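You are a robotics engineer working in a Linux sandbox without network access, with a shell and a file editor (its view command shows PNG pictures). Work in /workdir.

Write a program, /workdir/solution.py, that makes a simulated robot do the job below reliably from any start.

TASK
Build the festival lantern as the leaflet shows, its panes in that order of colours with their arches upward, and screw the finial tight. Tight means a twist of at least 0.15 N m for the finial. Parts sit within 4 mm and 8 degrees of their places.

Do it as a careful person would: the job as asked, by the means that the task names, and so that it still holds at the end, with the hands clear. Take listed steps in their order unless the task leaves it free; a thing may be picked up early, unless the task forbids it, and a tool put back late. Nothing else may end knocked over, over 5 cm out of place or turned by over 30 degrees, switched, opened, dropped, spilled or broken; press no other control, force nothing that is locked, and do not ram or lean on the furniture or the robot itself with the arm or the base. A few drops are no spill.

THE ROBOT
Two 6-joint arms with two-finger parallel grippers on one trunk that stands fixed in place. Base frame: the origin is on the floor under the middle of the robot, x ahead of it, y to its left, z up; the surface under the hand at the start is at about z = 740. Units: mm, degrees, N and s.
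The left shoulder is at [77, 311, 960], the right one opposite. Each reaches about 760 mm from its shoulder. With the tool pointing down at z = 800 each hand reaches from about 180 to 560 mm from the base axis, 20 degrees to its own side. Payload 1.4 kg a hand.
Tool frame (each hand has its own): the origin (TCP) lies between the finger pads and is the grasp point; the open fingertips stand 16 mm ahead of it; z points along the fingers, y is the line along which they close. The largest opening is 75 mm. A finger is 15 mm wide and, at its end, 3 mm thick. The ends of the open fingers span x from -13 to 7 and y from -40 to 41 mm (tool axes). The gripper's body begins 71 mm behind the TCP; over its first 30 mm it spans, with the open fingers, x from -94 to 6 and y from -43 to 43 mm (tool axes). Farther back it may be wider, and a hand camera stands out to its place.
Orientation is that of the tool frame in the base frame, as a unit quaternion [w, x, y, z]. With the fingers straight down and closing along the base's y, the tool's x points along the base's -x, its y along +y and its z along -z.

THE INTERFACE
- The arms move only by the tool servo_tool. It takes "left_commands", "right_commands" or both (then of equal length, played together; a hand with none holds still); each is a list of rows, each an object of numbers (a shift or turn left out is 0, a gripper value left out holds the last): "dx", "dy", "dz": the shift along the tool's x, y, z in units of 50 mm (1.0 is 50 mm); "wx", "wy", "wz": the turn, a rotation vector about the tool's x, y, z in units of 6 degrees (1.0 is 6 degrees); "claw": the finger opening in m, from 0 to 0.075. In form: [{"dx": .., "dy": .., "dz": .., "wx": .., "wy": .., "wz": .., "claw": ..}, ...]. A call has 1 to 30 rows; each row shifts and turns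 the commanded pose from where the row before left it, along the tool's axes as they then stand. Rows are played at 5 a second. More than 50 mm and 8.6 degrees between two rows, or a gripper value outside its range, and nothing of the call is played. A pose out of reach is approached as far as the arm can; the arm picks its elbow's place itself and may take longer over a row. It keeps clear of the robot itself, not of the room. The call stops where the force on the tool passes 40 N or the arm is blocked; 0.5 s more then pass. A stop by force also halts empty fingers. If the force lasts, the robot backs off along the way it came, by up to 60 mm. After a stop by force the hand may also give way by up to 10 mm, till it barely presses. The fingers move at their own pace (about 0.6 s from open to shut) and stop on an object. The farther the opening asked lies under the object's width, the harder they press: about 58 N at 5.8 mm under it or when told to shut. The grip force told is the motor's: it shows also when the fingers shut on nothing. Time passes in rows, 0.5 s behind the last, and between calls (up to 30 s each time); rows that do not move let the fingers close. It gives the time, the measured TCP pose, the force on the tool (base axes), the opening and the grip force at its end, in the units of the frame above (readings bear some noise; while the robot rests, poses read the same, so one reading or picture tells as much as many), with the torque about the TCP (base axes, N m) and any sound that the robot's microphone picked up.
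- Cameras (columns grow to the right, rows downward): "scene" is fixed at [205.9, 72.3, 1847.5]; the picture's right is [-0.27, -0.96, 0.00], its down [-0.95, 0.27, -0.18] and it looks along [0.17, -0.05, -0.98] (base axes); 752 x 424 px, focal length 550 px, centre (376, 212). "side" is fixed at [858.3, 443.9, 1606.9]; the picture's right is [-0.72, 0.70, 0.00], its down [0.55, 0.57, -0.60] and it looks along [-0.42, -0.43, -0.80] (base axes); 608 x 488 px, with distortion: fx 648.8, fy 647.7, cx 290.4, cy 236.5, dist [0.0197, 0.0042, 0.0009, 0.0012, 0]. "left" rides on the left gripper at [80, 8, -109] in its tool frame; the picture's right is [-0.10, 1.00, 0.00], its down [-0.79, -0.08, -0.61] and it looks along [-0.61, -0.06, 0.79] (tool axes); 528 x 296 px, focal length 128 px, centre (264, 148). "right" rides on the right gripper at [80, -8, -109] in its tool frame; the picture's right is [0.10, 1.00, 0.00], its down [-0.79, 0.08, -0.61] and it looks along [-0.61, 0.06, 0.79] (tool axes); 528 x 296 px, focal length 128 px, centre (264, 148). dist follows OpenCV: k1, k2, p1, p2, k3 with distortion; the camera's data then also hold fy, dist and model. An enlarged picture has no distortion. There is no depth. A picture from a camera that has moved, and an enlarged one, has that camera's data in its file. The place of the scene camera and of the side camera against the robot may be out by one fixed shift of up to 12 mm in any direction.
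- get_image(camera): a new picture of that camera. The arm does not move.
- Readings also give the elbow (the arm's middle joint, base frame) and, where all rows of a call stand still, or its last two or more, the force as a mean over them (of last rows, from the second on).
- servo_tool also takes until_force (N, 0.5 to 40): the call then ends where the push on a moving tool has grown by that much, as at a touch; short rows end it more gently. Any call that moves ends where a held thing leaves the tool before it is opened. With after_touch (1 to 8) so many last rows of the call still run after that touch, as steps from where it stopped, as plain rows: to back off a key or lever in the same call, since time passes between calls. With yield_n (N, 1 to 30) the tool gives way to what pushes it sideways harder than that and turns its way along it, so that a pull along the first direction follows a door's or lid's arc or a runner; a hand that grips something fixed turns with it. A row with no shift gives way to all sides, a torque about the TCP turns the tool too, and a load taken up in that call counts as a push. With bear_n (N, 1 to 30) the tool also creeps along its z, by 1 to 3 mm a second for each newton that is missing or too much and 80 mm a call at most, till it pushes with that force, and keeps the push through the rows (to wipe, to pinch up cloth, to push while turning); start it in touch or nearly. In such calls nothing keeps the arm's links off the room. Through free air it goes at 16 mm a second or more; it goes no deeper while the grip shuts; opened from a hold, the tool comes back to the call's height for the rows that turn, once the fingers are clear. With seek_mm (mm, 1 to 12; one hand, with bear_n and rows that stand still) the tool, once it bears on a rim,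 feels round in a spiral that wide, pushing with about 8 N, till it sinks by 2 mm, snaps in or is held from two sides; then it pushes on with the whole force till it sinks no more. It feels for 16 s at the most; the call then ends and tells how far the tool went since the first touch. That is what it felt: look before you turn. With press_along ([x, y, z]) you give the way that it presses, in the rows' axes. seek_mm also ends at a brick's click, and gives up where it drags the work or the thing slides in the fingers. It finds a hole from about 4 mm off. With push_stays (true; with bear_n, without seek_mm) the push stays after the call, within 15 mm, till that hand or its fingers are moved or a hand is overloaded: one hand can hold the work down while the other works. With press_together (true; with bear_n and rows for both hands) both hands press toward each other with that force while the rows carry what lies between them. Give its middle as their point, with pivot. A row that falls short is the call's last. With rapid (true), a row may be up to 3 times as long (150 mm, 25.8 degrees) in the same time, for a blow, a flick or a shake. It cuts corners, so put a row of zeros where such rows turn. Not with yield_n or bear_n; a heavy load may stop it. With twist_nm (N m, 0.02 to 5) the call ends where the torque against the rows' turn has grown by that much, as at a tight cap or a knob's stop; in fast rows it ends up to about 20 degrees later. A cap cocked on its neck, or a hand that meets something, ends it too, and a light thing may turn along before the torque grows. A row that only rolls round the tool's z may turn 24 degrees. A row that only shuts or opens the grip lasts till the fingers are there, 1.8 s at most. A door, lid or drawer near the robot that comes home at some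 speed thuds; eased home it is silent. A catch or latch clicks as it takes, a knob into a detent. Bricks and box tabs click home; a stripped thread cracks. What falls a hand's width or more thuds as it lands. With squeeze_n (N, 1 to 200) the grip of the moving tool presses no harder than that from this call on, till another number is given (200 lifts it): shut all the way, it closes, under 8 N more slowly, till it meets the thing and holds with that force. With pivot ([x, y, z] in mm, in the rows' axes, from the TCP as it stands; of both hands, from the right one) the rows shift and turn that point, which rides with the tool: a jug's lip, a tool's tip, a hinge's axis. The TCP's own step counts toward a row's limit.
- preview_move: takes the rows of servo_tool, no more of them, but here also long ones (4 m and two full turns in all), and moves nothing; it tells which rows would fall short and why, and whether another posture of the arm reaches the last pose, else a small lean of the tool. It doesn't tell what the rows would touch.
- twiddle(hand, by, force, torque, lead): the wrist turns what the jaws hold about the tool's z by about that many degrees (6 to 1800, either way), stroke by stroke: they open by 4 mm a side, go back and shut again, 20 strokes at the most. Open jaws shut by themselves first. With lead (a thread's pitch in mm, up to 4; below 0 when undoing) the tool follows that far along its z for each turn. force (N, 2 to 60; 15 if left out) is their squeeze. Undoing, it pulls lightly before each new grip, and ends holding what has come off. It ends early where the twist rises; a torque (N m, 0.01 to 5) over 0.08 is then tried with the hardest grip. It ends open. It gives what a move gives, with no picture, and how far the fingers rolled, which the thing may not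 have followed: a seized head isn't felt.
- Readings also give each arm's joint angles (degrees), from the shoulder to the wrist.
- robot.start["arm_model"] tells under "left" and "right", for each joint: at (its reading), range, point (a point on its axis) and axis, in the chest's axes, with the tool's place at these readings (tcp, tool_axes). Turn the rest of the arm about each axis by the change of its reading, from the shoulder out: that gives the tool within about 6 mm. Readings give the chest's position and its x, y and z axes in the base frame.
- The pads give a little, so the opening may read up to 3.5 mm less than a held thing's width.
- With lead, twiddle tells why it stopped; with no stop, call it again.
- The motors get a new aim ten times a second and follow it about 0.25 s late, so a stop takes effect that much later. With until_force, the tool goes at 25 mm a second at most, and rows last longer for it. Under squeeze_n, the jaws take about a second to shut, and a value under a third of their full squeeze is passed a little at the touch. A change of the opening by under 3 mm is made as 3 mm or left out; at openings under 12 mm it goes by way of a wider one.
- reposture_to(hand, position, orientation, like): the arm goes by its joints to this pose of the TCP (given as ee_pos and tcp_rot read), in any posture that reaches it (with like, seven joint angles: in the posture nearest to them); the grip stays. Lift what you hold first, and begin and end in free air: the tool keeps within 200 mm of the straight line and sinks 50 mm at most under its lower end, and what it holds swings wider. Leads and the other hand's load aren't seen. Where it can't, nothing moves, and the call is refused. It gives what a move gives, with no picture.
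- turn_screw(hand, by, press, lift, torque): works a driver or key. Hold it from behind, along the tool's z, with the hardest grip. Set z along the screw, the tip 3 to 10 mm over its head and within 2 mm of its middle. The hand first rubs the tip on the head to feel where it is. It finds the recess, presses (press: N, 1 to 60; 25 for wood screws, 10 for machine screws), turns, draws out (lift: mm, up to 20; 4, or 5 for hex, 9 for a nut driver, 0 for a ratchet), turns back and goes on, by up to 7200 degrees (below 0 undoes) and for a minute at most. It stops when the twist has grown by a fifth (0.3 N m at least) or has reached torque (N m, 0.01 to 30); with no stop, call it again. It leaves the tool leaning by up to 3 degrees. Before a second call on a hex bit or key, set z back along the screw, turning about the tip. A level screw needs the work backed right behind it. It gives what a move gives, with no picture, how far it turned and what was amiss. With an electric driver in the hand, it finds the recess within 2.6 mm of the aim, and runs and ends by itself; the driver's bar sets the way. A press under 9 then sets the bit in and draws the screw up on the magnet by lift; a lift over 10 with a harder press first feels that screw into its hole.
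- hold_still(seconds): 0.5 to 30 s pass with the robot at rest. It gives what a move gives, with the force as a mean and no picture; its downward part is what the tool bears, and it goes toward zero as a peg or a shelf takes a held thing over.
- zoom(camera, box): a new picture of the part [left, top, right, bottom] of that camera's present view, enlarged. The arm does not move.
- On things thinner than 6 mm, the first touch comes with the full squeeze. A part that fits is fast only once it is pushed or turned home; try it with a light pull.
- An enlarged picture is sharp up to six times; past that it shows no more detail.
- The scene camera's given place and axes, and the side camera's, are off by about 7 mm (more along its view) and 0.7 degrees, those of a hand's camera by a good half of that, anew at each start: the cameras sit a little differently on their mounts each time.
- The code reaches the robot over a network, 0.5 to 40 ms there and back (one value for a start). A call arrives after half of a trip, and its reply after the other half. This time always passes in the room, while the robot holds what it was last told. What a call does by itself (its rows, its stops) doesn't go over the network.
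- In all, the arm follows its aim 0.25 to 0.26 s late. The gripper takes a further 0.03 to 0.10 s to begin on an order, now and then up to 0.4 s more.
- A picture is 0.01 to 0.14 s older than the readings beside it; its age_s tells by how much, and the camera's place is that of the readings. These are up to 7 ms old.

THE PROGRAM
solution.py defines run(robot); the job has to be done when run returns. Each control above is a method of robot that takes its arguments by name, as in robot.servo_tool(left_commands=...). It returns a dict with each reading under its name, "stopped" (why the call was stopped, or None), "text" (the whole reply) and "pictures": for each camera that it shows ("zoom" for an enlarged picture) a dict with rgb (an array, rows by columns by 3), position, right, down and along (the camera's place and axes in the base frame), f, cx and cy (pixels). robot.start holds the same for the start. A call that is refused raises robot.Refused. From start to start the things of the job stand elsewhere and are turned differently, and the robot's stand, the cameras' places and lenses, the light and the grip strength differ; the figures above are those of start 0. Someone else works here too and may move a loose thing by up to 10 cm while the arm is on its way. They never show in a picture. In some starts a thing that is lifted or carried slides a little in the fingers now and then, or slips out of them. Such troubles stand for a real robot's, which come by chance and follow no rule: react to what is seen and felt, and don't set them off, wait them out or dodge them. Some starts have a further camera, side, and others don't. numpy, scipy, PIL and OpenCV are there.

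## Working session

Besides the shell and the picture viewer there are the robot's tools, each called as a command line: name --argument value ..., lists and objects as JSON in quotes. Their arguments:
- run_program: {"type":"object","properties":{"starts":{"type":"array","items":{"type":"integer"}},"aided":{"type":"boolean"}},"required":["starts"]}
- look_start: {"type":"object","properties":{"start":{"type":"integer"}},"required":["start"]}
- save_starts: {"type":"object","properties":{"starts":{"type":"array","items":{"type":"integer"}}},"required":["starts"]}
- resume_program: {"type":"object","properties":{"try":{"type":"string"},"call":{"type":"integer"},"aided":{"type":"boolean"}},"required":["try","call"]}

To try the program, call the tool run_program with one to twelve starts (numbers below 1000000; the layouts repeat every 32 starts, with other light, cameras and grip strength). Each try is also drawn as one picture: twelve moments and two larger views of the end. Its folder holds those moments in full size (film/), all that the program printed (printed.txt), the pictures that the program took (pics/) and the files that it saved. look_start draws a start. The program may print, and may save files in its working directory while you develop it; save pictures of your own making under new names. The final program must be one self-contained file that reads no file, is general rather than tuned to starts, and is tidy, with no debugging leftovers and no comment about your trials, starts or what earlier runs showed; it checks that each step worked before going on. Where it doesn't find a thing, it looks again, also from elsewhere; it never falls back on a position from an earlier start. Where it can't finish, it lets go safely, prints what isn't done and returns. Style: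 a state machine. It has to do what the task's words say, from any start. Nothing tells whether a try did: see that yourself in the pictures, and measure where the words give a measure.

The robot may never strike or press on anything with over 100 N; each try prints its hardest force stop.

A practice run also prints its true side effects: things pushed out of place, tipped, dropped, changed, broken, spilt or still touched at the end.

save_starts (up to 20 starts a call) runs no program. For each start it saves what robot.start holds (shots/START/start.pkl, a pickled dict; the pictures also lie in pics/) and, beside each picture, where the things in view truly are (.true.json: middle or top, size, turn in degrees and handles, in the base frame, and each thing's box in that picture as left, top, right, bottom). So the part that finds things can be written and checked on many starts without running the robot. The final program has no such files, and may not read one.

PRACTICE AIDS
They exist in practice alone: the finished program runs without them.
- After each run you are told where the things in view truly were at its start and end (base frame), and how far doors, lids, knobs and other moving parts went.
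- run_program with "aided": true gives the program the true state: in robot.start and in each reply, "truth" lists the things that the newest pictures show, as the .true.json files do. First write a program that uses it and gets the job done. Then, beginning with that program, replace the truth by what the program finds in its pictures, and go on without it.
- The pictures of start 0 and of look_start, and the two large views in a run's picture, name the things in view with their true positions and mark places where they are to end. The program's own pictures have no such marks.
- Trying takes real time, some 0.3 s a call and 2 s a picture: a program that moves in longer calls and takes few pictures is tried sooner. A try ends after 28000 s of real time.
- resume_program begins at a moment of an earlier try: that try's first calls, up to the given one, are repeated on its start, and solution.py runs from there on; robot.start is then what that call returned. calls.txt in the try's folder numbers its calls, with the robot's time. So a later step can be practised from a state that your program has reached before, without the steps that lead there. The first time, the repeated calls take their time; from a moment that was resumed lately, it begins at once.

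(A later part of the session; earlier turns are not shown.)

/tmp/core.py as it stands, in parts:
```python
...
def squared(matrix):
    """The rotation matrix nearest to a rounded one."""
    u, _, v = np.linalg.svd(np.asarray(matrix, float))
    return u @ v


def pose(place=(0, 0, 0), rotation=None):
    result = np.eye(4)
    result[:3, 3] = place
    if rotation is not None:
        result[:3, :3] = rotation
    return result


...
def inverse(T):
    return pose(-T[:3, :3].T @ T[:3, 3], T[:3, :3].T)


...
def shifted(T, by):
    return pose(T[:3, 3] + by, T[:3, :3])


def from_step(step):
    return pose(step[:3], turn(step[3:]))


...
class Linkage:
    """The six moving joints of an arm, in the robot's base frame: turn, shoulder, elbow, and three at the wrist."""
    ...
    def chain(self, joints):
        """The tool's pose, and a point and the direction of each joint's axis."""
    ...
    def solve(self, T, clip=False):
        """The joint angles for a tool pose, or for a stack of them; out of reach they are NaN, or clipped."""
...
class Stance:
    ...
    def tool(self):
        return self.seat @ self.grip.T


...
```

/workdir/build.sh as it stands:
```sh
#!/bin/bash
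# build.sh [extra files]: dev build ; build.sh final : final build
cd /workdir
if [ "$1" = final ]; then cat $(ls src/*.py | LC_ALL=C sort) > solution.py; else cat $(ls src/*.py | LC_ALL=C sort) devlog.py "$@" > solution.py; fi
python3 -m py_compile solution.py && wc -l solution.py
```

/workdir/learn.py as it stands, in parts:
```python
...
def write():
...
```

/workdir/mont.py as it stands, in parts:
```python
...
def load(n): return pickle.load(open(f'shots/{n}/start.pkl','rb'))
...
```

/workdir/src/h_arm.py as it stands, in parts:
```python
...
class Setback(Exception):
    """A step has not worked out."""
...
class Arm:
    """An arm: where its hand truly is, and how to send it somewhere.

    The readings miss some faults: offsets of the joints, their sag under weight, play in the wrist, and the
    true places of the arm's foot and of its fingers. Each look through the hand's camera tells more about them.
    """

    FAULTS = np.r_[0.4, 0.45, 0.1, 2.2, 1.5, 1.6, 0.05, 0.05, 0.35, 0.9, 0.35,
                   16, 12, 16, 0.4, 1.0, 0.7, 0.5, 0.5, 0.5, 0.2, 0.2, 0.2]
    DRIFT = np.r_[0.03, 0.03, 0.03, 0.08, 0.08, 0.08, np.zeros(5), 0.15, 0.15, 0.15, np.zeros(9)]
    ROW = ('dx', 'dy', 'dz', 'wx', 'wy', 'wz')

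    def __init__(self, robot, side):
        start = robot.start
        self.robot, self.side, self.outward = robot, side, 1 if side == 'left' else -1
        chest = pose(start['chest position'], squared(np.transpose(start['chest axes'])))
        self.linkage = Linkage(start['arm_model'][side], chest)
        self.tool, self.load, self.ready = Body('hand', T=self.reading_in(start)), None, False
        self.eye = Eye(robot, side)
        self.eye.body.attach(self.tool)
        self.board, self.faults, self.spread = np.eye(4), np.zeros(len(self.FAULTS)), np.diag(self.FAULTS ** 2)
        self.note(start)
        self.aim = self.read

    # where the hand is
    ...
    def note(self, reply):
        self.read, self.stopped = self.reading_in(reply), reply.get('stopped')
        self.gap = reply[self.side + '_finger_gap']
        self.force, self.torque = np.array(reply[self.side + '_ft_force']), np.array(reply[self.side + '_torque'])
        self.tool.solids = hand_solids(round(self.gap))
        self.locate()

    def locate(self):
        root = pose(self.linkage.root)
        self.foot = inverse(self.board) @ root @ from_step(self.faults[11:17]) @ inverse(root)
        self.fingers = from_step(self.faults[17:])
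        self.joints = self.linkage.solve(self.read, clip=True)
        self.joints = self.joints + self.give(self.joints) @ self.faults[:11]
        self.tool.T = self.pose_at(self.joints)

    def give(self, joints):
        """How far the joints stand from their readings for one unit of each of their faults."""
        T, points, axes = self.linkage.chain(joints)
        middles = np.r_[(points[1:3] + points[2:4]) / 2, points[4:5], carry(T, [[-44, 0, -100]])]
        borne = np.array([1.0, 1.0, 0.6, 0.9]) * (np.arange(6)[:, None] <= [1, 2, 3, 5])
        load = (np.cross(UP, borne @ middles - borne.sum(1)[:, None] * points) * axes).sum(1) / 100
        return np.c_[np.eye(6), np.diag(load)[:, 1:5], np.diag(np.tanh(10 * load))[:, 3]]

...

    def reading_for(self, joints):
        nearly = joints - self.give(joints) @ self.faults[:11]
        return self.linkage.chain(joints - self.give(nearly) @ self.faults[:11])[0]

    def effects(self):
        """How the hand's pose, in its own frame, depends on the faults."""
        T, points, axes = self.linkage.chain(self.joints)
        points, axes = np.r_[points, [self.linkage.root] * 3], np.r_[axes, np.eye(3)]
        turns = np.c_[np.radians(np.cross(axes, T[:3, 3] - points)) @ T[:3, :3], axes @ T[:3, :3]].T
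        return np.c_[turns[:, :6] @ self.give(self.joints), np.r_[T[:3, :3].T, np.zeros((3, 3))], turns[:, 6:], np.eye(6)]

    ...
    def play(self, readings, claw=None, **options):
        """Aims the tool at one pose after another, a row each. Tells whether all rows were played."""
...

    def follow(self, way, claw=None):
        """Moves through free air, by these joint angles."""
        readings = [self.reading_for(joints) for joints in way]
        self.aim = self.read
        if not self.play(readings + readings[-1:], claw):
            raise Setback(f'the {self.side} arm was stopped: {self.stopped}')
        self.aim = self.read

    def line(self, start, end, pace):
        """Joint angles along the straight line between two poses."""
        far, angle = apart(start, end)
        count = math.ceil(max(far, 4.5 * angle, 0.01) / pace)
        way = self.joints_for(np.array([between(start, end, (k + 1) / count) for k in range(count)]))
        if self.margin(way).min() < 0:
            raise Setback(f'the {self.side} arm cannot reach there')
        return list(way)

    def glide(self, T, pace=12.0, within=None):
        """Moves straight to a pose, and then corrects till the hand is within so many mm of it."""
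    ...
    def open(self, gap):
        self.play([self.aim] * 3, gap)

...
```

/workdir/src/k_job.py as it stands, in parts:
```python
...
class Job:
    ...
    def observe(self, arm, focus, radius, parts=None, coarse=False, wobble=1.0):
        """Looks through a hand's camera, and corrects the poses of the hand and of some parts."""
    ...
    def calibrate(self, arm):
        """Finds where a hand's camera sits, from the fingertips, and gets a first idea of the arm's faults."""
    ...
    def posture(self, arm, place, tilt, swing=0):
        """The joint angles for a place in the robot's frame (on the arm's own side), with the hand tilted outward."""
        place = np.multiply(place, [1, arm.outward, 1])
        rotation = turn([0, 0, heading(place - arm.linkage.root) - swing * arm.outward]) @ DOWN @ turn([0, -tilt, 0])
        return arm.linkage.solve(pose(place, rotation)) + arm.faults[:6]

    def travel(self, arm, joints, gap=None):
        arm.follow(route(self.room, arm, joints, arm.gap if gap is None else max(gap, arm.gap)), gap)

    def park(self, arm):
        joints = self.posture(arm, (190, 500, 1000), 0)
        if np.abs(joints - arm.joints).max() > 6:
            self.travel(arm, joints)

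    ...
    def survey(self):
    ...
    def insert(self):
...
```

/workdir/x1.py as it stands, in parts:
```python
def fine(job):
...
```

View /workdir/runs/013_start7/film.png

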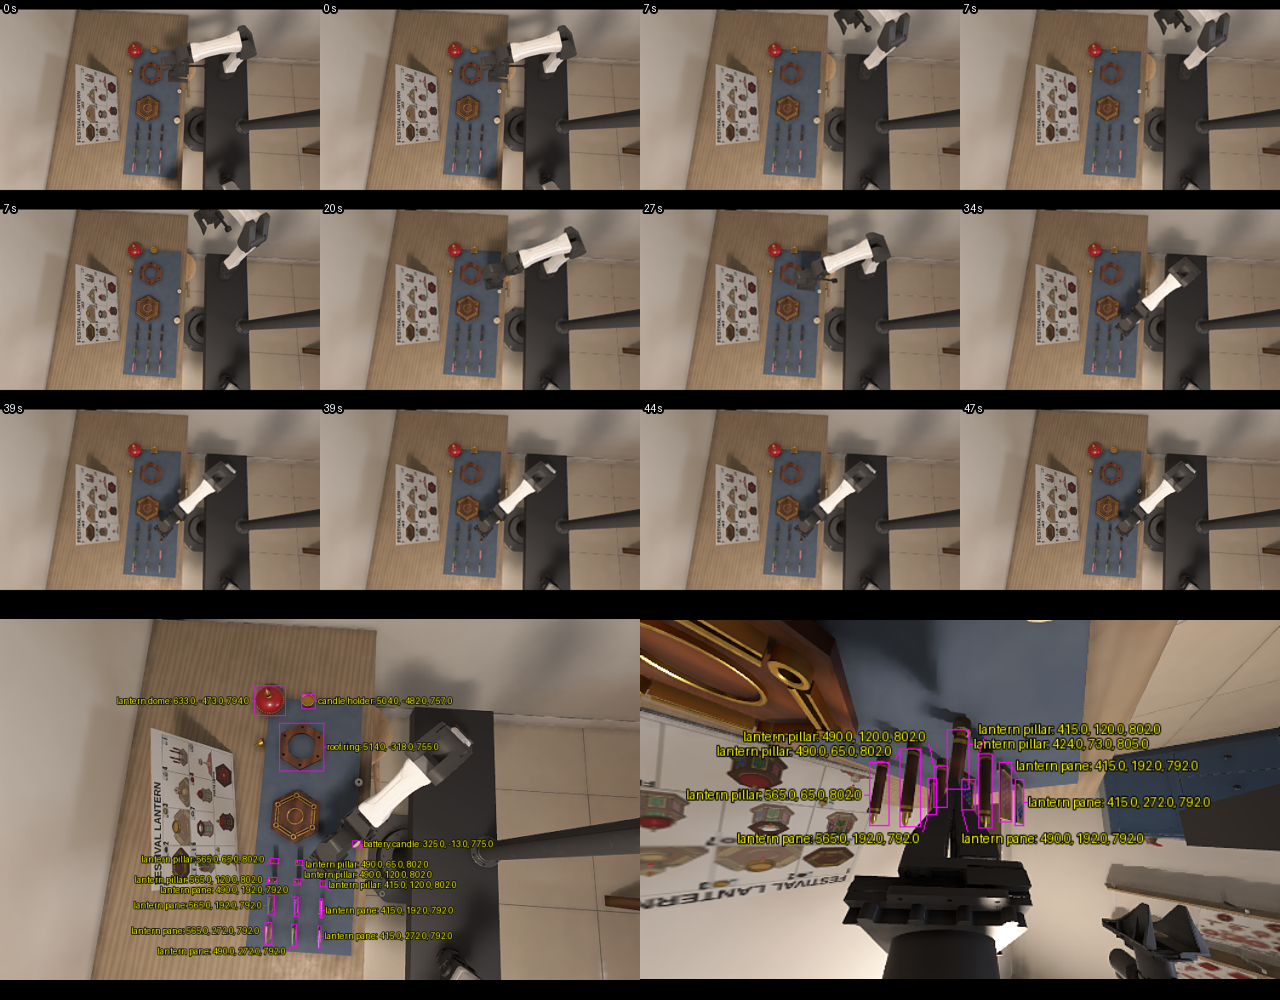

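View /workdir/runs/013_start7/o007.jpg

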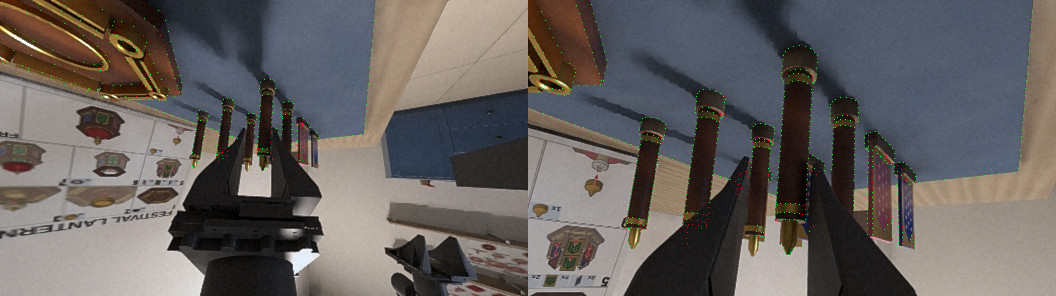

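```bash
cd /workdir
cat > /tmp/f.py <<'E'
import pickle,numpy as np
np.set_printoptions(precision=2,suppress=True,linewidth=200)
D=pickle.load(open('runs/013_start9/fine.pkl','rb'))
r0=np.mean([d[3][:3,3] for d in D[:3]],0); s0=np.mean([d[4][:3,3] for d in D[:3]],0)
for d in D:
    print(' '.join(f'{x:4.1f}' for x in d[2]),'| read-cmd',' '.join(f'{x:5.2f}' for x in d[3][:3,3]-r0-d[2]),'| seen-cmd',' '.join(f'{x:5.2f}' for x in d[4][:3,3]-s0-d[2]))
E
python3 /tmp/f.py | head -75
```

```text
 0.0  0.0  0.0 | read-cmd -0.06 -0.04 -0.04 | seen-cmd -0.08 -0.07 -0.01
 0.0  0.0  0.0 | read-cmd  0.04  0.01  0.03 | seen-cmd  0.02  0.01 -0.00
 0.0  0.0  0.0 | read-cmd  0.02  0.03  0.01 | seen-cmd  0.06  0.06  0.02
 0.0  0.5  0.0 | read-cmd  0.51  0.35 -0.12 | seen-cmd  0.59  0.32 -0.27
 0.0  1.0  0.0 | read-cmd  0.28  0.26 -0.62 | seen-cmd  0.17  0.13 -0.93
 0.0  1.5  0.0 | read-cmd  1.07  0.58 -0.77 | seen-cmd  1.15  0.56 -0.94
 0.0  2.0  0.0 | read-cmd  0.12  1.60 -1.77 | seen-cmd  0.25  1.41 -2.04
 0.0  2.5  0.0 | read-cmd  0.24  1.33 -1.49 | seen-cmd  0.45  1.07 -1.67
 0.0  3.0  0.0 | read-cmd  0.21  0.93 -1.49 | seen-cmd  0.41  0.64 -1.66
 0.0  3.0  0.0 | read-cmd  0.12  0.93 -1.49 | seen-cmd  0.40  0.63 -1.64
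 0.0  2.5  0.0 | read-cmd  0.68  1.00 -1.06 | seen-cmd  0.81  0.98 -1.24
 0.0  2.0  0.0 | read-cmd  0.75  1.47 -0.96 | seen-cmd  0.91  1.45 -1.16
 0.0  1.5  0.0 | read-cmd  0.88  1.15 -0.40 | seen-cmd  1.41  1.55 -0.58
 0.0  1.0  0.0 | read-cmd  1.64  0.63  0.02 | seen-cmd  2.46  1.17  0.25
 0.0  0.5  0.0 | read-cmd  1.72  1.17  0.04 | seen-cmd  2.41  1.68  0.06
 0.0  0.0  0.0 | read-cmd  1.47  1.32 -0.01 | seen-cmd  2.41  2.18  0.05
 0.0  0.0  0.0 | read-cmd  1.44  1.31 -0.02 | seen-cmd  2.37  2.13  0.03
 0.0  2.0  0.0 | read-cmd  1.21  0.26 -0.76 | seen-cmd  1.80  0.65 -0.81
 0.0  2.0  0.0 | read-cmd  1.14  0.32 -0.86 | seen-cmd  1.74  0.68 -0.85
 0.0  0.0  0.0 | read-cmd  1.01  1.05 -0.38 | seen-cmd  2.46  2.09 -0.05
 0.0  0.0  0.0 | read-cmd  1.57  0.57  0.22 | seen-cmd  2.82  1.46  0.32
 0.0  5.0  0.0 | read-cmd  0.40  0.41 -2.02 | seen-cmd  0.49  0.43 -2.22
 0.0  5.0  0.0 | read-cmd  0.49  0.60 -2.11 | seen-cmd  0.50  0.46 -2.23
 0.0  0.0  0.0 | read-cmd  1.79  1.47  0.34 | seen-cmd  3.32  2.43  0.49
 0.0  0.0  0.0 | read-cmd  1.76  1.35  0.29 | seen-cmd  3.36  2.33  0.52
 0.0  0.0  0.0 | read-cmd  1.75  1.33  0.28 | seen-cmd  3.34  2.25  0.54
 0.0  0.0  0.0 | read-cmd  1.73  1.30  0.28 | seen-cmd  3.31  2.23  0.54
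 0.5  0.0  0.0 | read-cmd  1.33  1.27  0.29 | seen-cmd  2.87  2.20  0.54
 1.0  0.0  0.0 | read-cmd  1.07  1.24  0.01 | seen-cmd  2.45  2.09  0.20
 1.5  0.0  0.0 | read-cmd  0.56  1.24 -0.00 | seen-cmd  1.96  2.06  0.20
 2.0  0.0  0.0 | read-cmd  0.05  1.17 -0.01 | seen-cmd  1.46  2.01  0.19
 2.5  0.0  0.0 | read-cmd  1.28  0.52  0.42 | seen-cmd  2.02  1.04  0.65
 3.0  0.0  0.0 | read-cmd  0.81  0.42  0.48 | seen-cmd  1.57  0.96  0.66
 3.0  0.0  0.0 | read-cmd  0.78  0.46  0.47 | seen-cmd  1.55  1.00  0.66
 2.5  0.0  0.0 | read-cmd  0.85  1.25 -0.51 | seen-cmd  1.30  1.72 -0.67
 2.0  0.0  0.0 | read-cmd  0.83  1.13 -0.72 | seen-cmd  1.61  1.83 -0.86
 1.5  0.0  0.0 | read-cmd  1.32  1.10 -0.78 | seen-cmd  2.09  1.81 -0.87
 1.0  0.0  0.0 | read-cmd  0.72  1.12 -1.32 | seen-cmd  2.21  2.21 -1.32
 0.5  0.0  0.0 | read-cmd  1.20  1.08 -1.32 | seen-cmd  2.65  2.16 -1.32
 0.0  0.0  0.0 | read-cmd  1.67  1.09 -1.32 | seen-cmd  3.10  2.16 -1.31
 0.0  0.0  0.0 | read-cmd  1.64  1.07 -1.37 | seen-cmd  3.09  2.15 -1.30
 2.0  0.0  0.0 | read-cmd  0.94  0.90 -0.23 | seen-cmd  1.95  1.34 -0.15
 2.0  0.0  0.0 | read-cmd  0.89  0.87 -0.15 | seen-cmd  1.91  1.33 -0.07
 0.0  0.0  0.0 | read-cmd  1.48  1.06 -1.46 | seen-cmd  2.80  2.14 -1.55
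 0.0  0.0  0.0 | read-cmd  0.69  0.81 -0.96 | seen-cmd  2.09  1.74 -1.11
 5.0  0.0  0.0 | read-cmd  0.42  0.42 -0.06 | seen-cmd  0.74  0.18  0.48
 5.0  0.0  0.0 | read-cmd  0.71  0.25  0.13 | seen-cmd  0.78  0.15  0.49
 0.0  0.0  0.0 | read-cmd  1.94  1.15 -1.67 | seen-cmd  2.57  2.45 -2.10
 0.0  0.0  0.0 | read-cmd  1.47  1.40 -2.14 | seen-cmd  2.41  2.53 -2.23
 0.0  0.0  0.0 | read-cmd  1.36  1.41 -2.16 | seen-cmd  2.31  2.50 -2.24
 0.0  0.0  0.0 | read-cmd  1.33  1.42 -2.16 | seen-cmd  2.28  2.47 -2.21
 0.0  0.0  0.5 | read-cmd  1.89  1.01 -1.90 | seen-cmd  2.59  2.16 -2.12
 0.0  0.0  1.0 | read-cmd  1.88  0.96 -2.32 | seen-cmd  2.61  2.11 -2.54
 0.0  0.0  1.5 | read-cmd  1.75  1.13 -1.79 | seen-cmd  2.71  1.91 -1.74
 0.0  0.0  2.0 | read-cmd  1.78  1.07 -2.27 | seen-cmd  2.71  1.85 -2.18
 0.0  0.0  2.5 | read-cmd  1.93  1.11 -1.74 | seen-cmd  2.78  1.77 -1.67
 0.0  0.0  3.0 | read-cmd  1.42  0.76 -1.10 | seen-cmd  2.46  1.83 -1.23
 0.0  0.0  3.0 | read-cmd  1.39  0.72 -1.08 | seen-cmd  2.45  1.78 -1.14
 0.0  0.0  2.5 | read-cmd  1.38  0.70 -0.51 | seen-cmd  2.54  1.68 -0.54
 0.0  0.0  2.0 | read-cmd  1.12  0.62 -0.29 | seen-cmd  2.19  1.69 -0.26
 0.0  0.0  1.5 | read-cmd  1.06  0.79 -0.46 | seen-cmd  2.08  1.76 -0.18
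 0.0  0.0  1.0 | read-cmd  0.99  1.07 -0.02 | seen-cmd  1.96  1.75  0.32
 0.0  0.0  0.5 | read-cmd  0.98  1.27 -0.00 | seen-cmd  1.87  1.87  0.38
 0.0  0.0  0.0 | read-cmd  0.86  1.33  0.16 | seen-cmd  1.73  1.92  0.50
 0.0  0.0  0.0 | read-cmd  0.85  1.34  0.08 | seen-cmd  1.74  1.99  0.45
 0.0  0.0  2.0 | read-cmd  1.61  0.93 -0.77 | seen-cmd  2.37  1.38 -0.48
 0.0  0.0  2.0 | read-cmd  1.63  0.89 -0.75 | seen-cmd  2.36  1.33 -0.44
 0.0  0.0  0.0 | read-cmd  0.71  1.34 -0.30 | seen-cmd  1.71  1.83  0.19
 0.0  0.0  0.0 | read-cmd  0.70  1.34 -0.33 | seen-cmd  1.67  1.82  0.10
 0.0  0.0  5.0 | read-cmd  0.79  1.17 -2.78 | seen-cmd  1.31  1.92 -3.04
 0.0  0.0  5.0 | read-cmd  0.87  1.16 -2.68 | seen-cmd  1.48  1.91 -2.91
 0.0  0.0  0.0 | read-cmd  0.56  1.03  0.43 | seen-cmd  1.57  1.78  0.70
 0.0  0.0  0.0 | read-cmd  0.59  1.15  0.14 | seen-cmd  1.39  1.84  0.36
```

```bash
cd /workdir; ls shots | tr '\n' ' '; sed -n 1,12p dev.py | cut -c1-200; cat > /tmp/f.py <<'E'
import sys; sys.path.insert(0,'/workdir')
from dev import *
import pickle,glob
import matplotlib; matplotlib.use('Agg'); import matplotlib.pyplot as plt
D=pickle.load(open('runs/013_start9/fine.pkl','rb')); O=pickle.load(open('runs/013_start9/obs.pkl','rb'))[-len(D):]
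st=pickle.load(open(sorted(glob.glob('shots/*/start.pkl'))[0],'rb'))
L=Linkage(st['arm_model']['left'],pose(st['chest position'],squared(np.transpose(st['chest axes']))))
R=np.array([o['read'] for o in O]); q=L.solve(R); F=D[0][3]@inverse(R[0])
qc=L.solve(np.array([shifted(R[0],d[2]) for d in D])); qs=L.solve(np.array([inverse(F)@d[4] for d in D]))
print(q[0])
fig,ax=plt.subplots(6,2,figsize=(16,13))
for j in range(6):
    ax[j,0].plot(qc[:,j]-qc[0,j],'k.-'); ax[j,0].plot(q[:,j]-q[0,j],'r.-'); ax[j,1].plot(qs[:,j]-q[:,j]-(qs[0,j]-q[0,j]),'b.-'); ax[j,0].grid(); ax[j,1].grid()
plt.tight_layout(); plt.savefig('v/a.png',dpi=80)
E
python3 /tmp/f.py 2>&1 | tail -5
```

```text
0 1 10 11 2 3 4 5 6 7 8 9 import os, pickle, json, glob, sys, time
_src=''.join(open(f).read() for f in sorted(glob.glob('/workdir/src/*.py')))
open('/tmp/core.py','w').write(_src)
exec(compile(_src,'/tmp/core.py','exec'))
np.set_printoptions(precision=2, suppress=True, linewidth=200)
ORIGIN={0:(465,-30),1:(465,20),2:(465,-80),3:(565,70),4:(465,-30),5:(465,20),6:(515,20),7:(515,-80),8:(465,-80),9:(415,-30),10:(465,-30),11:(515,20)}
def origin(n): return np.array([*ORIGIN[n%32],749.])
def q2R(q): return Rotation.from_quat([q[1],q[2],q[3],q[0]]).as_matrix()
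def loadpic(f):
    c=json.load(open(f[:-4]+'.json')); c['rgb']=cv2.imread(f)[:,:,::-1].copy(); return c
def cam_pose(c):
    u,_,v=np.linalg.svd(np.array([c['right'],c['down'],c['along']],float).T); return pose(c['position'],u@v)
Traceback (most recent call last):
  File "/tmp/f.py", line 4, in <module>
    import matplotlib; matplotlib.use('Agg'); import matplotlib.pyplot as plt
    ^^^^^^^^^^^^^^^^^
ModuleNotFoundError: No module named 'matplotlib'
```

```bash
cd /workdir; cat > plot.py <<'E'
import numpy as np, cv2
def plot(path, panels, ncols=1, w=760, h=170):
    """panels: list of (title, [series or (x,y) scatter])"""
    cols=[(0,0,0),(0,0,220),(220,80,0),(0,150,0),(160,0,160),(0,160,200)]; ims=[]
    for title,S in panels:
        im=np.full((h,w,3),255,np.uint8); sc=[isinstance(s,tuple) for s in S]
        S=[s if isinstance(s,tuple) else (np.arange(len(s)),np.asarray(s)) for s in S]
        X=np.concatenate([s[0] for s in S]); Y=np.concatenate([s[1] for s in S]); x0,x1,y0,y1=np.nanmin(X),np.nanmax(X)+1e-9,np.nanmin(Y),np.nanmax(Y)+1e-9
        f=lambda x,y:np.c_[45+(np.asarray(x)-x0)/(x1-x0)*(w-55),h-14-(np.asarray(y)-y0)/(y1-y0)*(h-30)].round().astype(np.int32)
        for y in np.linspace(y0,y1,5): p=f([x0,x1],[y,y]); cv2.line(im,tuple(p[0]),tuple(p[1]),(225,225,225)); cv2.putText(im,f'{y:.2f}',(0,p[0][1]+3),0,.36,(0,0,0))
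        for x in np.linspace(x0,x1,6): p=f([x],[y0]); cv2.putText(im,f'{x:.3g}',(p[0][0]-14,h-2),0,.36,(0,0,0))
        for k,(s,c) in enumerate(zip(S,sc)):
            p=f(*s)
            if not c: cv2.polylines(im,[p],False,cols[k%6],1,cv2.LINE_AA)
            for a in p: cv2.circle(im,tuple(map(int,a)),2,cols[k%6],-1)
        cv2.putText(im,title,(50,11),0,.45,(0,100,0)); ims.append(im)
    while len(ims)%ncols: ims.append(ims[0]*0)
    cv2.imwrite(path,np.vstack([np.hstack(ims[i:i+ncols]) for i in range(0,len(ims),ncols)]))
E
sed -i '/matplotlib/d;/^fig,ax/,$d' /tmp/f.py; cat >> /tmp/f.py <<'E'
from plot import plot
P=[]
for j in range(6): P+=[(f'j{j} cmd, read',[qc[:,j]-qc[0,j],q[:,j]-q[0,j]]),(f'j{j} seen-read',[qs[:,j]-q[:,j]-(qs[0,j]-q[0,j])])]
plot('v/a.png',P,2,700,150)
E
python3 /tmp/f.py 2>&1 | tail -5
```

```text
[ 42.61  29.8  102.17  13.33  90.21   0.54]
```

View /workdir/v/a.png

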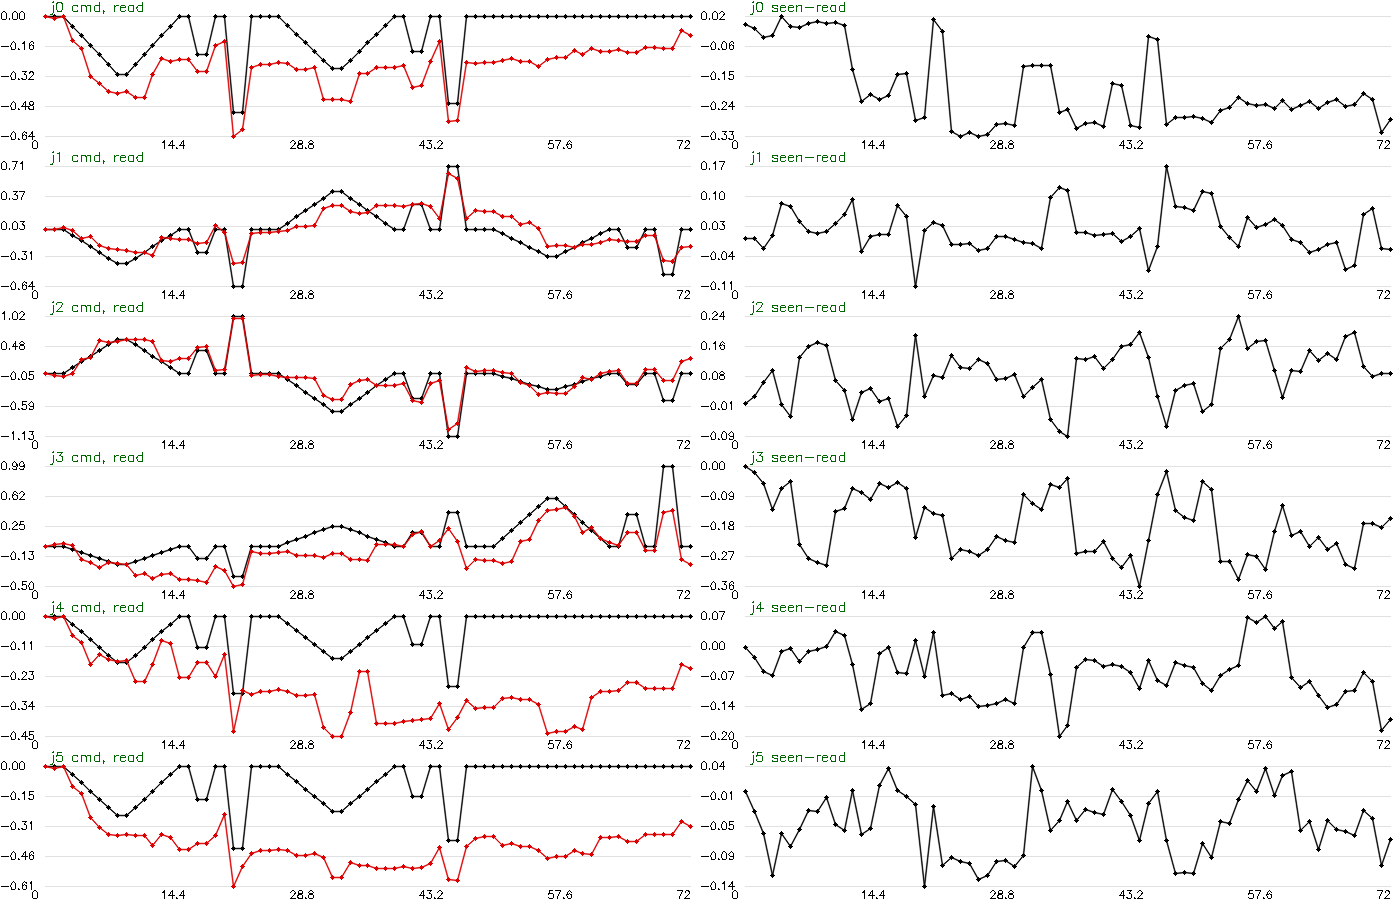

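```bash
cd /workdir
python3 - <<'E'
import re
s=open('src/h_arm.py').read()
s=s.replace("""    FAULTS = np.r_[0.4, 0.45, 0.1, 2.2, 1.5, 1.6, 0.05, 0.05, 0.35, 0.9, 0.35,
                   16, 12, 16, 0.4, 1.0, 0.7, 0.5, 0.5, 0.5, 0.2, 0.2, 0.2]
    DRIFT = np.r_[0.03, 0.03, 0.03, 0.08, 0.08, 0.08, np.zeros(5), 0.15, 0.15, 0.15, np.zeros(9)]
""","""    FAULTS = np.r_[0.4, 0.45, 0.1, 2.2, 1.5, 1.6, 0.05, 0.05, 0.35, 0.9, 0.35, 0.05,
                   16, 12, 16, 0.4, 1.0, 0.7, 0.5, 0.5, 0.5, 0.2, 0.2, 0.2]
    DRIFT = np.r_[0.05, 0.03, 0.03, 0.08, 0.08, 0.08, np.zeros(6), 0.25, 0.25, 0.25, np.zeros(9)]
    PLAY = 11   # the fault that is the first joint's play
    FRICTION = np.r_[0.08, 0.14, 0.10, 0.12, 0.12, 0.12]     # how far each motor trails its aim
""")
s=s.replace("faults[11:17]","faults[12:18]").replace("faults[17:]","faults[18:]").replace("faults[:11]","faults[:12]")
s=s.replace("""        self.note(start)
        self.aim = self.read
""","""        self.faults[self.PLAY] = 0.12
        self.sense, self.sag = np.zeros(6), np.zeros(6)     # which way each joint last went; how far it rests off its aim
        self.note(start)
        self.aim = self.read
""")
s=s.replace("np.diag(np.tanh(10 * load))[:, 3]]","np.diag(np.tanh(10 * load))[:, 3], -np.diag(self.sense)[:, 0]]")
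a=s.index("    def reading_for"); b=s.index("    def effects")
s=s[:a]+'''    def reading_for(self, joints):
        """What the joints read when they stand at these angles."""
        nearly = joints - self.give(joints) @ self.faults[:12]
        return joints - self.give(nearly) @ self.faults[:12]

'''+s[b:]
a=s.index("    def follow"); b=s.index("    def line")
s=s[:a]+'''    def aims_for(self, way):
        """The aims that take the joints along a way, with a lead for their friction and play."""
        aims = []
        for before, joints in zip([self.joints] + way, way):
            self.sense = np.clip(self.sense + (joints - before) / 0.03, -1, 1)
            aims.append(self.linkage.chain(self.reading_for(joints) + self.sense * self.FRICTION + self.sag)[0])
        return aims

    def follow(self, way, claw=None):
        """Moves through free air, by these joint angles."""
        aims = self.aims_for(way)
        if not self.play(aims + aims[-1:], claw):
            raise Setback(f'the {self.side} arm was stopped: {self.stopped}')
        trail = self.linkage.solve(self.aim, True) - self.linkage.solve(self.read, True)
        self.sag = np.clip(trail - self.sense * self.FRICTION, -1, 1)

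'''+s[b:]
open('src/h_arm.py','w').write(s)
E
cat > x1.py <<'E'
def fine(job,arm,place,tilt,D,rng):
    job.travel(arm,job.posture(arm,place,tilt),14)
    def rec(k,goal):
        job.observe(arm,np.array([0,0,20.]),60,wobble=2)
        D.append(dict(k=k,side=arm.side,goal=goal,tool=arm.tool.T.copy(),aim=arm.linkage.solve(arm.aim),read=arm.linkage.solve(arm.read),sense=arm.sense.copy(),joints=arm.joints.copy(),foot=arm.foot,faults=arm.faults.copy()))
    rec(-1,arm.tool.T); T0=arm.tool.T
    for n in range(7):
        goal=shifted(T0,rng.normal(size=3)*[2,2,1]+[0,0,15]); arm.glide(goal,8); rec(0,goal)
        goal=shifted(goal,[0,0,-13]); arm.glide(goal,6); rec(1,goal)
        for k in range(3): goal=shifted(goal,[0,0,-.7]); arm.glide(goal,6); rec(2+k,goal)
def experiment(job):
    job.survey(); D=[]; rng=np.random.default_rng(0)
    for arm,dx,tilt in zip(job.arms,(-60,40),(25,45)):
        job.calibrate(arm); fine(job,arm,(job.O[0]+dx,(job.O[1]+10)*arm.outward,749+100),tilt,D,rng); job.park(arm)
        _pickle.dump(D,open('fine.pkl','wb'))
E
./build.sh x1.py
```

```text
1694 solution.py
```

run_program --starts '[0,1,6,9]' --aided true

```text
start 0: the program ran to its end; ended at 166 s after 251 calls; force stops 0; side effects: none; picture: runs/014_start0/film.png
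truly, at the start (base frame, mm): lantern pillar middle [365.0, 115.0, 802.0], turned -90.0 degrees; lantern pane middle [365.0, 242.0, 792.0], turned -90.0 degrees; lantern pillar middle [440.0, 115.0, 802.0], turned -90.0 degrees; lantern pane middle [440.0, 322.0, 792.0], turned -90.0 degrees; lantern pillar middle [515.0, 115.0, 802.0], turned -90.0 degrees; lantern pane middle [440.0, 242.0, 792.0], turned -90.0 degrees; lantern pillar middle [365.0, 170.0, 802.0], turned -90.0 degrees; lantern pane middle [515.0, 322.0, 792.0], turned -90.0 degrees; lantern pillar middle [440.0, 170.0, 802.0], turned -90.0 degrees; lantern pane middle [515.0, 242.0, 792.0], turned -90.0 degrees; lantern pillar middle [515.0, 170.0, 802.0], turned -90.0 degrees; lantern pane middle [365.0, 322.0, 792.0], turned -90.0 degrees; candle holder middle [579.0, 41.0, 757.0], turned 87.0 degrees; battery candle middle [244.0, -191.0, 766.0], turned -164.0 degrees; roof ring middle [480.0, -230.0, 755.0], turned -90.0 degrees; lantern dome middle [413.0, -434.0, 794.0], turned 62.0 degrees
truly, at the end (base frame, mm): lantern pillar middle [365.0, 115.0, 802.0], turned -90.0 degrees; lantern pane middle [365.0, 242.0, 792.0], turned -90.0 degrees; lantern pillar middle [440.0, 115.0, 802.0], turned -90.0 degrees; lantern pane middle [440.0, 322.0, 792.0], turned -90.0 degrees; lantern pillar middle [515.0, 115.0, 802.0], turned -90.0 degrees; lantern pane middle [440.0, 242.0, 792.0], turned -90.0 degrees; lantern pillar middle [365.0, 170.0, 802.0], turned -90.0 degrees; lantern pane middle [515.0, 322.0, 792.0], turned -90.0 degrees; lantern pillar middle [440.0, 170.0, 802.0], turned -90.0 degrees; lantern pane middle [515.0, 242.0, 792.0], turned -90.0 degrees; lantern pillar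 middle [515.0, 170.0, 802.0], turned -90.0 degrees; lantern pane middle [365.0, 322.0, 792.0], turned -90.0 degrees; candle holder middle [579.0, 41.0, 757.0], turned 87.0 degrees; battery candle middle [244.0, -191.0, 766.0], turned -164.0 degrees; roof ring middle [480.0, -230.0, 755.0], turned -90.0 degrees; lantern dome middle [413.0, -434.0, 794.0], turned 62.0 degrees

start 1: the program ran to its end; ended at 165 s after 251 calls; force stops 0; side effects: none; picture: runs/014_start1/film.png
truly, at the start (base frame, mm): lantern pillar middle [365.0, 165.0, 802.0], turned -90.0 degrees; lantern pane middle [365.0, 292.0, 792.0], turned -90.0 degrees; lantern pillar middle [440.0, 165.0, 802.0], turned -90.0 degrees; lantern pane middle [440.0, 372.0, 792.0], turned -90.0 degrees; lantern pillar middle [515.0, 165.0, 802.0], turned -90.0 degrees; lantern pane middle [440.0, 292.0, 792.0], turned -90.0 degrees; lantern pillar middle [365.0, 220.0, 802.0], turned -90.0 degrees; lantern pane middle [515.0, 372.0, 792.0], turned -90.0 degrees; lantern pillar middle [440.0, 220.0, 802.0], turned -90.0 degrees; lantern pane middle [515.0, 292.0, 792.0], turned -90.0 degrees; lantern pillar middle [515.0, 220.0, 802.0], turned -90.0 degrees; lantern pane middle [365.0, 372.0, 792.0], turned -90.0 degrees; candle holder middle [267.0, -12.0, 757.0], turned 91.0 degrees; battery candle middle [245.0, -304.0, 770.0], turned -90.0 degrees; roof ring middle [519.0, -204.0, 755.0], turned 5.0 degrees; lantern dome middle [474.0, -363.0, 794.0], turned -86.0 degrees
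truly, at the end (base frame, mm): lantern pillar middle [365.0, 165.0, 802.0], turned -90.0 degrees; lantern pane middle [365.0, 292.0, 792.0], turned -90.0 degrees; lantern pillar middle [440.0, 165.0, 802.0], turned -90.0 degrees; lantern pane middle [440.0, 372.0, 792.0], turned -90.0 degrees; lantern pillar middle [515.0, 165.0, 802.0], turned -90.0 degrees; lantern pane middle [440.0, 292.0, 792.0], turned -90.0 degrees; lantern pillar middle [365.0, 220.0, 802.0], turned -90.0 degrees; lantern pane middle [515.0, 372.0, 792.0], turned -90.0 degrees; lantern pillar middle [440.0, 220.0, 802.0], turned -90.0 degrees; lantern pane middle [515.0, 292.0, 792.0], turned -90.0 degrees; lantern pillar middle [515.0, 220.0, 802.0], turned -90.0 degrees; lantern pane middle [365.0, 372.0, 792.0], turned -90.0 degrees; candle holder middle [267.0, -12.0, 757.0], turned 91.0 degrees; battery candle middle [245.0, -304.0, 770.0], turned -90.0 degrees; roof ring middle [519.0, -204.0, 755.0], turned 5.0 degrees; lantern dome middle [474.0, -363.0, 794.0], turned -86.0 degrees

start 6: the program ran to its end; ended at 167 s after 251 calls; force stops 0; side effects: none; picture: runs/014_start6/film.png
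truly, at the start (base frame, mm): lantern pillar middle [415.0, 165.0, 802.0], turned -90.0 degrees; lantern pane middle [415.0, 292.0, 792.0], turned -90.0 degrees; lantern pillar middle [490.0, 165.0, 802.0], turned -90.0 degrees; lantern pane middle [490.0, 372.0, 792.0], turned -90.0 degrees; lantern pillar middle [565.0, 165.0, 802.0], turned -90.0 degrees; lantern pane middle [490.0, 292.0, 792.0], turned -90.0 degrees; lantern pillar middle [415.0, 220.0, 802.0], turned -90.0 degrees; lantern pane middle [565.0, 372.0, 792.0], turned -90.0 degrees; lantern pillar middle [490.0, 220.0, 802.0], turned -90.0 degrees; lantern pane middle [565.0, 292.0, 792.0], turned -90.0 degrees; lantern pillar middle [565.0, 220.0, 802.0], turned -90.0 degrees; lantern pane middle [415.0, 372.0, 792.0], turned -90.0 degrees; candle holder middle [305.0, 78.0, 754.0], turned -59.0 degrees; battery candle middle [376.0, -472.0, 766.0], turned -148.0 degrees; roof ring middle [556.0, -171.0, 755.0], turned 170.0 degrees; lantern dome middle [593.0, -416.0, 791.0], turned -159.0 degrees
truly, at the end (base frame, mm): lantern pillar middle [415.0, 165.0, 802.0], turned -90.0 degrees; lantern pane middle [415.0, 292.0, 792.0], turned -90.0 degrees; lantern pillar middle [490.0, 165.0, 802.0], turned -90.0 degrees; lantern pane middle [490.0, 372.0, 792.0], turned -90.0 degrees; lantern pillar middle [565.0, 165.0, 802.0], turned -90.0 degrees; lantern pane middle [490.0, 292.0, 792.0], turned -90.0 degrees; lantern pillar middle [415.0, 220.0, 802.0], turned -90.0 degrees; lantern pane middle [565.0, 372.0, 792.0], turned -90.0 degrees; lantern pillar middle [490.0, 220.0, 802.0], turned -90.0 degrees; lantern pane middle [565.0, 292.0, 792.0], turned -90.0 degrees; lantern pillar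 middle [565.0, 220.0, 802.0], turned -90.0 degrees; lantern pane middle [415.0, 372.0, 792.0], turned -90.0 degrees; candle holder middle [305.0, 78.0, 754.0], turned -59.0 degrees; battery candle middle [376.0, -472.0, 766.0], turned -148.0 degrees; roof ring middle [556.0, -171.0, 755.0], turned 170.0 degrees; lantern dome middle [593.0, -416.0, 791.0], turned -159.0 degrees

start 9: the program ran to its end; ended at 165 s after 251 calls; force stops 0; side effects: none; picture: runs/014_start9/film.png
truly, at the start (base frame, mm): lantern pillar middle [315.0, 115.0, 802.0], turned -90.0 degrees; lantern pane middle [315.0, 242.0, 792.0], turned -90.0 degrees; lantern pillar middle [390.0, 115.0, 802.0], turned -90.0 degrees; lantern pane middle [390.0, 322.0, 792.0], turned -90.0 degrees; lantern pillar middle [465.0, 115.0, 802.0], turned -90.0 degrees; lantern pane middle [390.0, 242.0, 792.0], turned -90.0 degrees; lantern pillar middle [315.0, 170.0, 802.0], turned -90.0 degrees; lantern pane middle [465.0, 322.0, 792.0], turned -90.0 degrees; lantern pillar middle [390.0, 170.0, 802.0], turned -90.0 degrees; lantern pane middle [465.0, 242.0, 792.0], turned -90.0 degrees; lantern pillar middle [465.0, 170.0, 802.0], turned -90.0 degrees; lantern pane middle [315.0, 322.0, 792.0], turned -90.0 degrees; candle holder middle [241.0, -38.0, 757.0], turned 87.0 degrees; battery candle middle [200.0, -336.0, 771.0], turned 48.0 degrees; roof ring middle [357.0, -230.0, 755.0], turned 98.0 degrees; lantern dome middle [422.0, -401.0, 794.0], turned 175.0 degrees
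truly, at the end (base frame, mm): lantern pillar middle [315.0, 115.0, 802.0], turned -90.0 degrees; lantern pane middle [315.0, 242.0, 792.0], turned -90.0 degrees; lantern pillar middle [390.0, 115.0, 802.0], turned -90.0 degrees; lantern pane middle [390.0, 322.0, 792.0], turned -90.0 degrees; lantern pillar middle [465.0, 115.0, 802.0], turned -90.0 degrees; lantern pane middle [390.0, 242.0, 792.0], turned -90.0 degrees; lantern pillar middle [315.0, 170.0, 802.0], turned -90.0 degrees; lantern pane middle [465.0, 322.0, 792.0], turned -90.0 degrees; lantern pillar middle [390.0, 170.0, 802.0], turned -90.0 degrees; lantern pane middle [465.0, 242.0, 792.0], turned -90.0 degrees; lantern pillar middle [465.0, 170.0, 802.0], turned -90.0 degrees; lantern pane middle [315.0, 322.0, 792.0], turned -90.0 degrees; candle holder middle [241.0, -38.0, 757.0], turned 87.0 degrees; battery candle middle [200.0, -336.0, 771.0], turned 48.0 degrees; roof ring middle [357.0, -230.0, 755.0], turned 98.0 degrees; lantern dome middle [422.0, -401.0, 794.0], turned 175.0 degrees
```

```bash
cd /workdir; cat > a_fine.py <<'E'
from dev import *
for f in sorted(glob.glob(f'runs/{sys.argv[1]}_start*/fine.pkl')):
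    D=pickle.load(open(f,'rb'))
    for side in ('left','right'):
        d=[x for x in D if x['side']==side]; e=np.array([x['tool'][:3,3]-x['goal'][:3,3] for x in d]); k=np.array([x['k'] for x in d])
        lag=np.array([x['aim']-x['read'] for x in d]); s=np.array([x['sense'] for x in d])
        fit=np.array([np.linalg.lstsq(np.c_[s[:,j],np.ones(len(d))],lag[:,j],rcond=None)[0] for j in range(6)]); res=(lag-s*fit[:,0]-fit[:,1]).std(0)
        print(f[5:16],side[0],'xy rms by k',np.array([np.sqrt((e[k==i,:2]**2).sum(1).mean()) for i in range(5)]),'z',np.array([np.sqrt((e[k==i,2]**2).mean()) for i in range(5)]),'play',d[-1]['faults'][11].round(2))
        print('     fric',fit[:,0],'sag',fit[:,1],'res',res)
E
python3 a_fine.py 014 | head -30
```

```text
014_start0/ l xy rms by k [1.16 1.54 1.44 1.1  0.99] z [1.31 0.82 1.17 1.07 0.88] play 0.13
     fric [-0.    0.11  0.1   0.13  0.11  0.11] sag [-0.04  0.01 -0.25  0.14 -0.07  0.05] res [0.12 0.16 0.3  0.29 0.12 0.17]
014_start0/ r xy rms by k [1.51 1.06 0.76 1.34 0.74] z [0.93 1.09 1.06 1.16 0.54] play 0.12
     fric [0.06 0.14 0.13 0.12 0.11 0.17] sag [ 0.07  0.03 -0.01 -0.05  0.06 -0.09] res [0.1  0.17 0.29 0.3  0.19 0.12]
014_start1/ l xy rms by k [1.28 1.34 1.2  1.11 1.09] z [0.6  0.61 0.56 0.78 0.91] play 0.12
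     fric [ 0.04  0.1  -0.    0.1   0.15  0.11] sag [-0.11 -0.05 -0.08  0.07 -0.02 -0.03] res [0.09 0.13 0.22 0.25 0.16 0.13]
014_start1/ r xy rms by k [1.79 1.49 1.15 1.2  1.13] z [0.92 0.8  0.72 1.2  1.3 ] play 0.13
     fric [0.03 0.12 0.   0.09 0.08 0.14] sag [ 0.05  0.09 -0.2   0.06  0.05 -0.03] res [0.08 0.11 0.23 0.23 0.16 0.11]
014_start6/ l xy rms by k [1.19 1.3  1.02 0.91 1.09] z [1.62 1.65 0.73 0.89 1.16] play 0.13
     fric [0.03 0.09 0.07 0.16 0.18 0.16] sag [-0.02 -0.24  0.27 -0.09 -0.03  0.07] res [0.09 0.15 0.3  0.3  0.14 0.12]
014_start6/ r xy rms by k [1.05 1.7  0.87 0.86 1.  ] z [1.06 1.06 0.95 1.07 1.18] play 0.14
     fric [0.07 0.18 0.03 0.13 0.14 0.11] sag [ 0.1  -0.17  0.12 -0.09  0.04  0.05] res [0.05 0.13 0.28 0.25 0.15 0.12]
014_start9/ l xy rms by k [1.05 0.97 0.94 0.89 0.67] z [0.6  0.61 0.66 0.81 0.99] play 0.13
     fric [0.02 0.14 0.08 0.13 0.09 0.16] sag [ 0.04  0.15 -0.16  0.09 -0.02  0.12] res [0.08 0.15 0.28 0.29 0.15 0.13]
014_start9/ r xy rms by k [0.89 1.34 1.07 1.3  0.83] z [0.64 0.83 0.68 1.05 0.95] play 0.12
     fric [0.05 0.13 0.01 0.11 0.12 0.14] sag [-0.01 -0.19  0.19 -0.16 -0.13 -0.15] res [0.06 0.11 0.19 0.28 0.16 0.13]
```

```bash
cd /workdir; cat > /tmp/f.py <<'E'
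import sys; sys.path.insert(0,'/workdir')
from dev import *
from plot import plot
D=[d for d in pickle.load(open('runs/014_start0/fine.pkl','rb')) if d['side']=='right']
st=pickle.load(open('shots/0/start.pkl','rb'))
L=Linkage(st['arm_model']['right'],pose(st['chest position'],squared(np.transpose(st['chest axes']))))
F=D[-1]['foot']; fi=from_step(D[-1]['faults'][18:])
J=lambda T:L.solve(inverse(F)@T@inverse(fi))
true=np.array([J(d['tool']) for d in D]); goal=np.array([J(d['goal']) for d in D]); aim=np.array([d['aim'] for d in D]); read=np.array([d['read'] for d in D])
off=(true-read).mean(0); P=[]
for j in range(6): P+=[(f'j{j} goal(k) true(r) aim(b)',[goal[:,j],true[:,j],aim[:,j]+off[j]]),(f'j{j} true-read(k)  true-aim(r)',[true[:,j]-read[:,j]-off[j],true[:,j]-aim[:,j]-off[j]])]
plot('v/a.png',P,2,700,160)
E
python3 /tmp/f.py 2>&1 | tail -5
```

```text
(no output)
```

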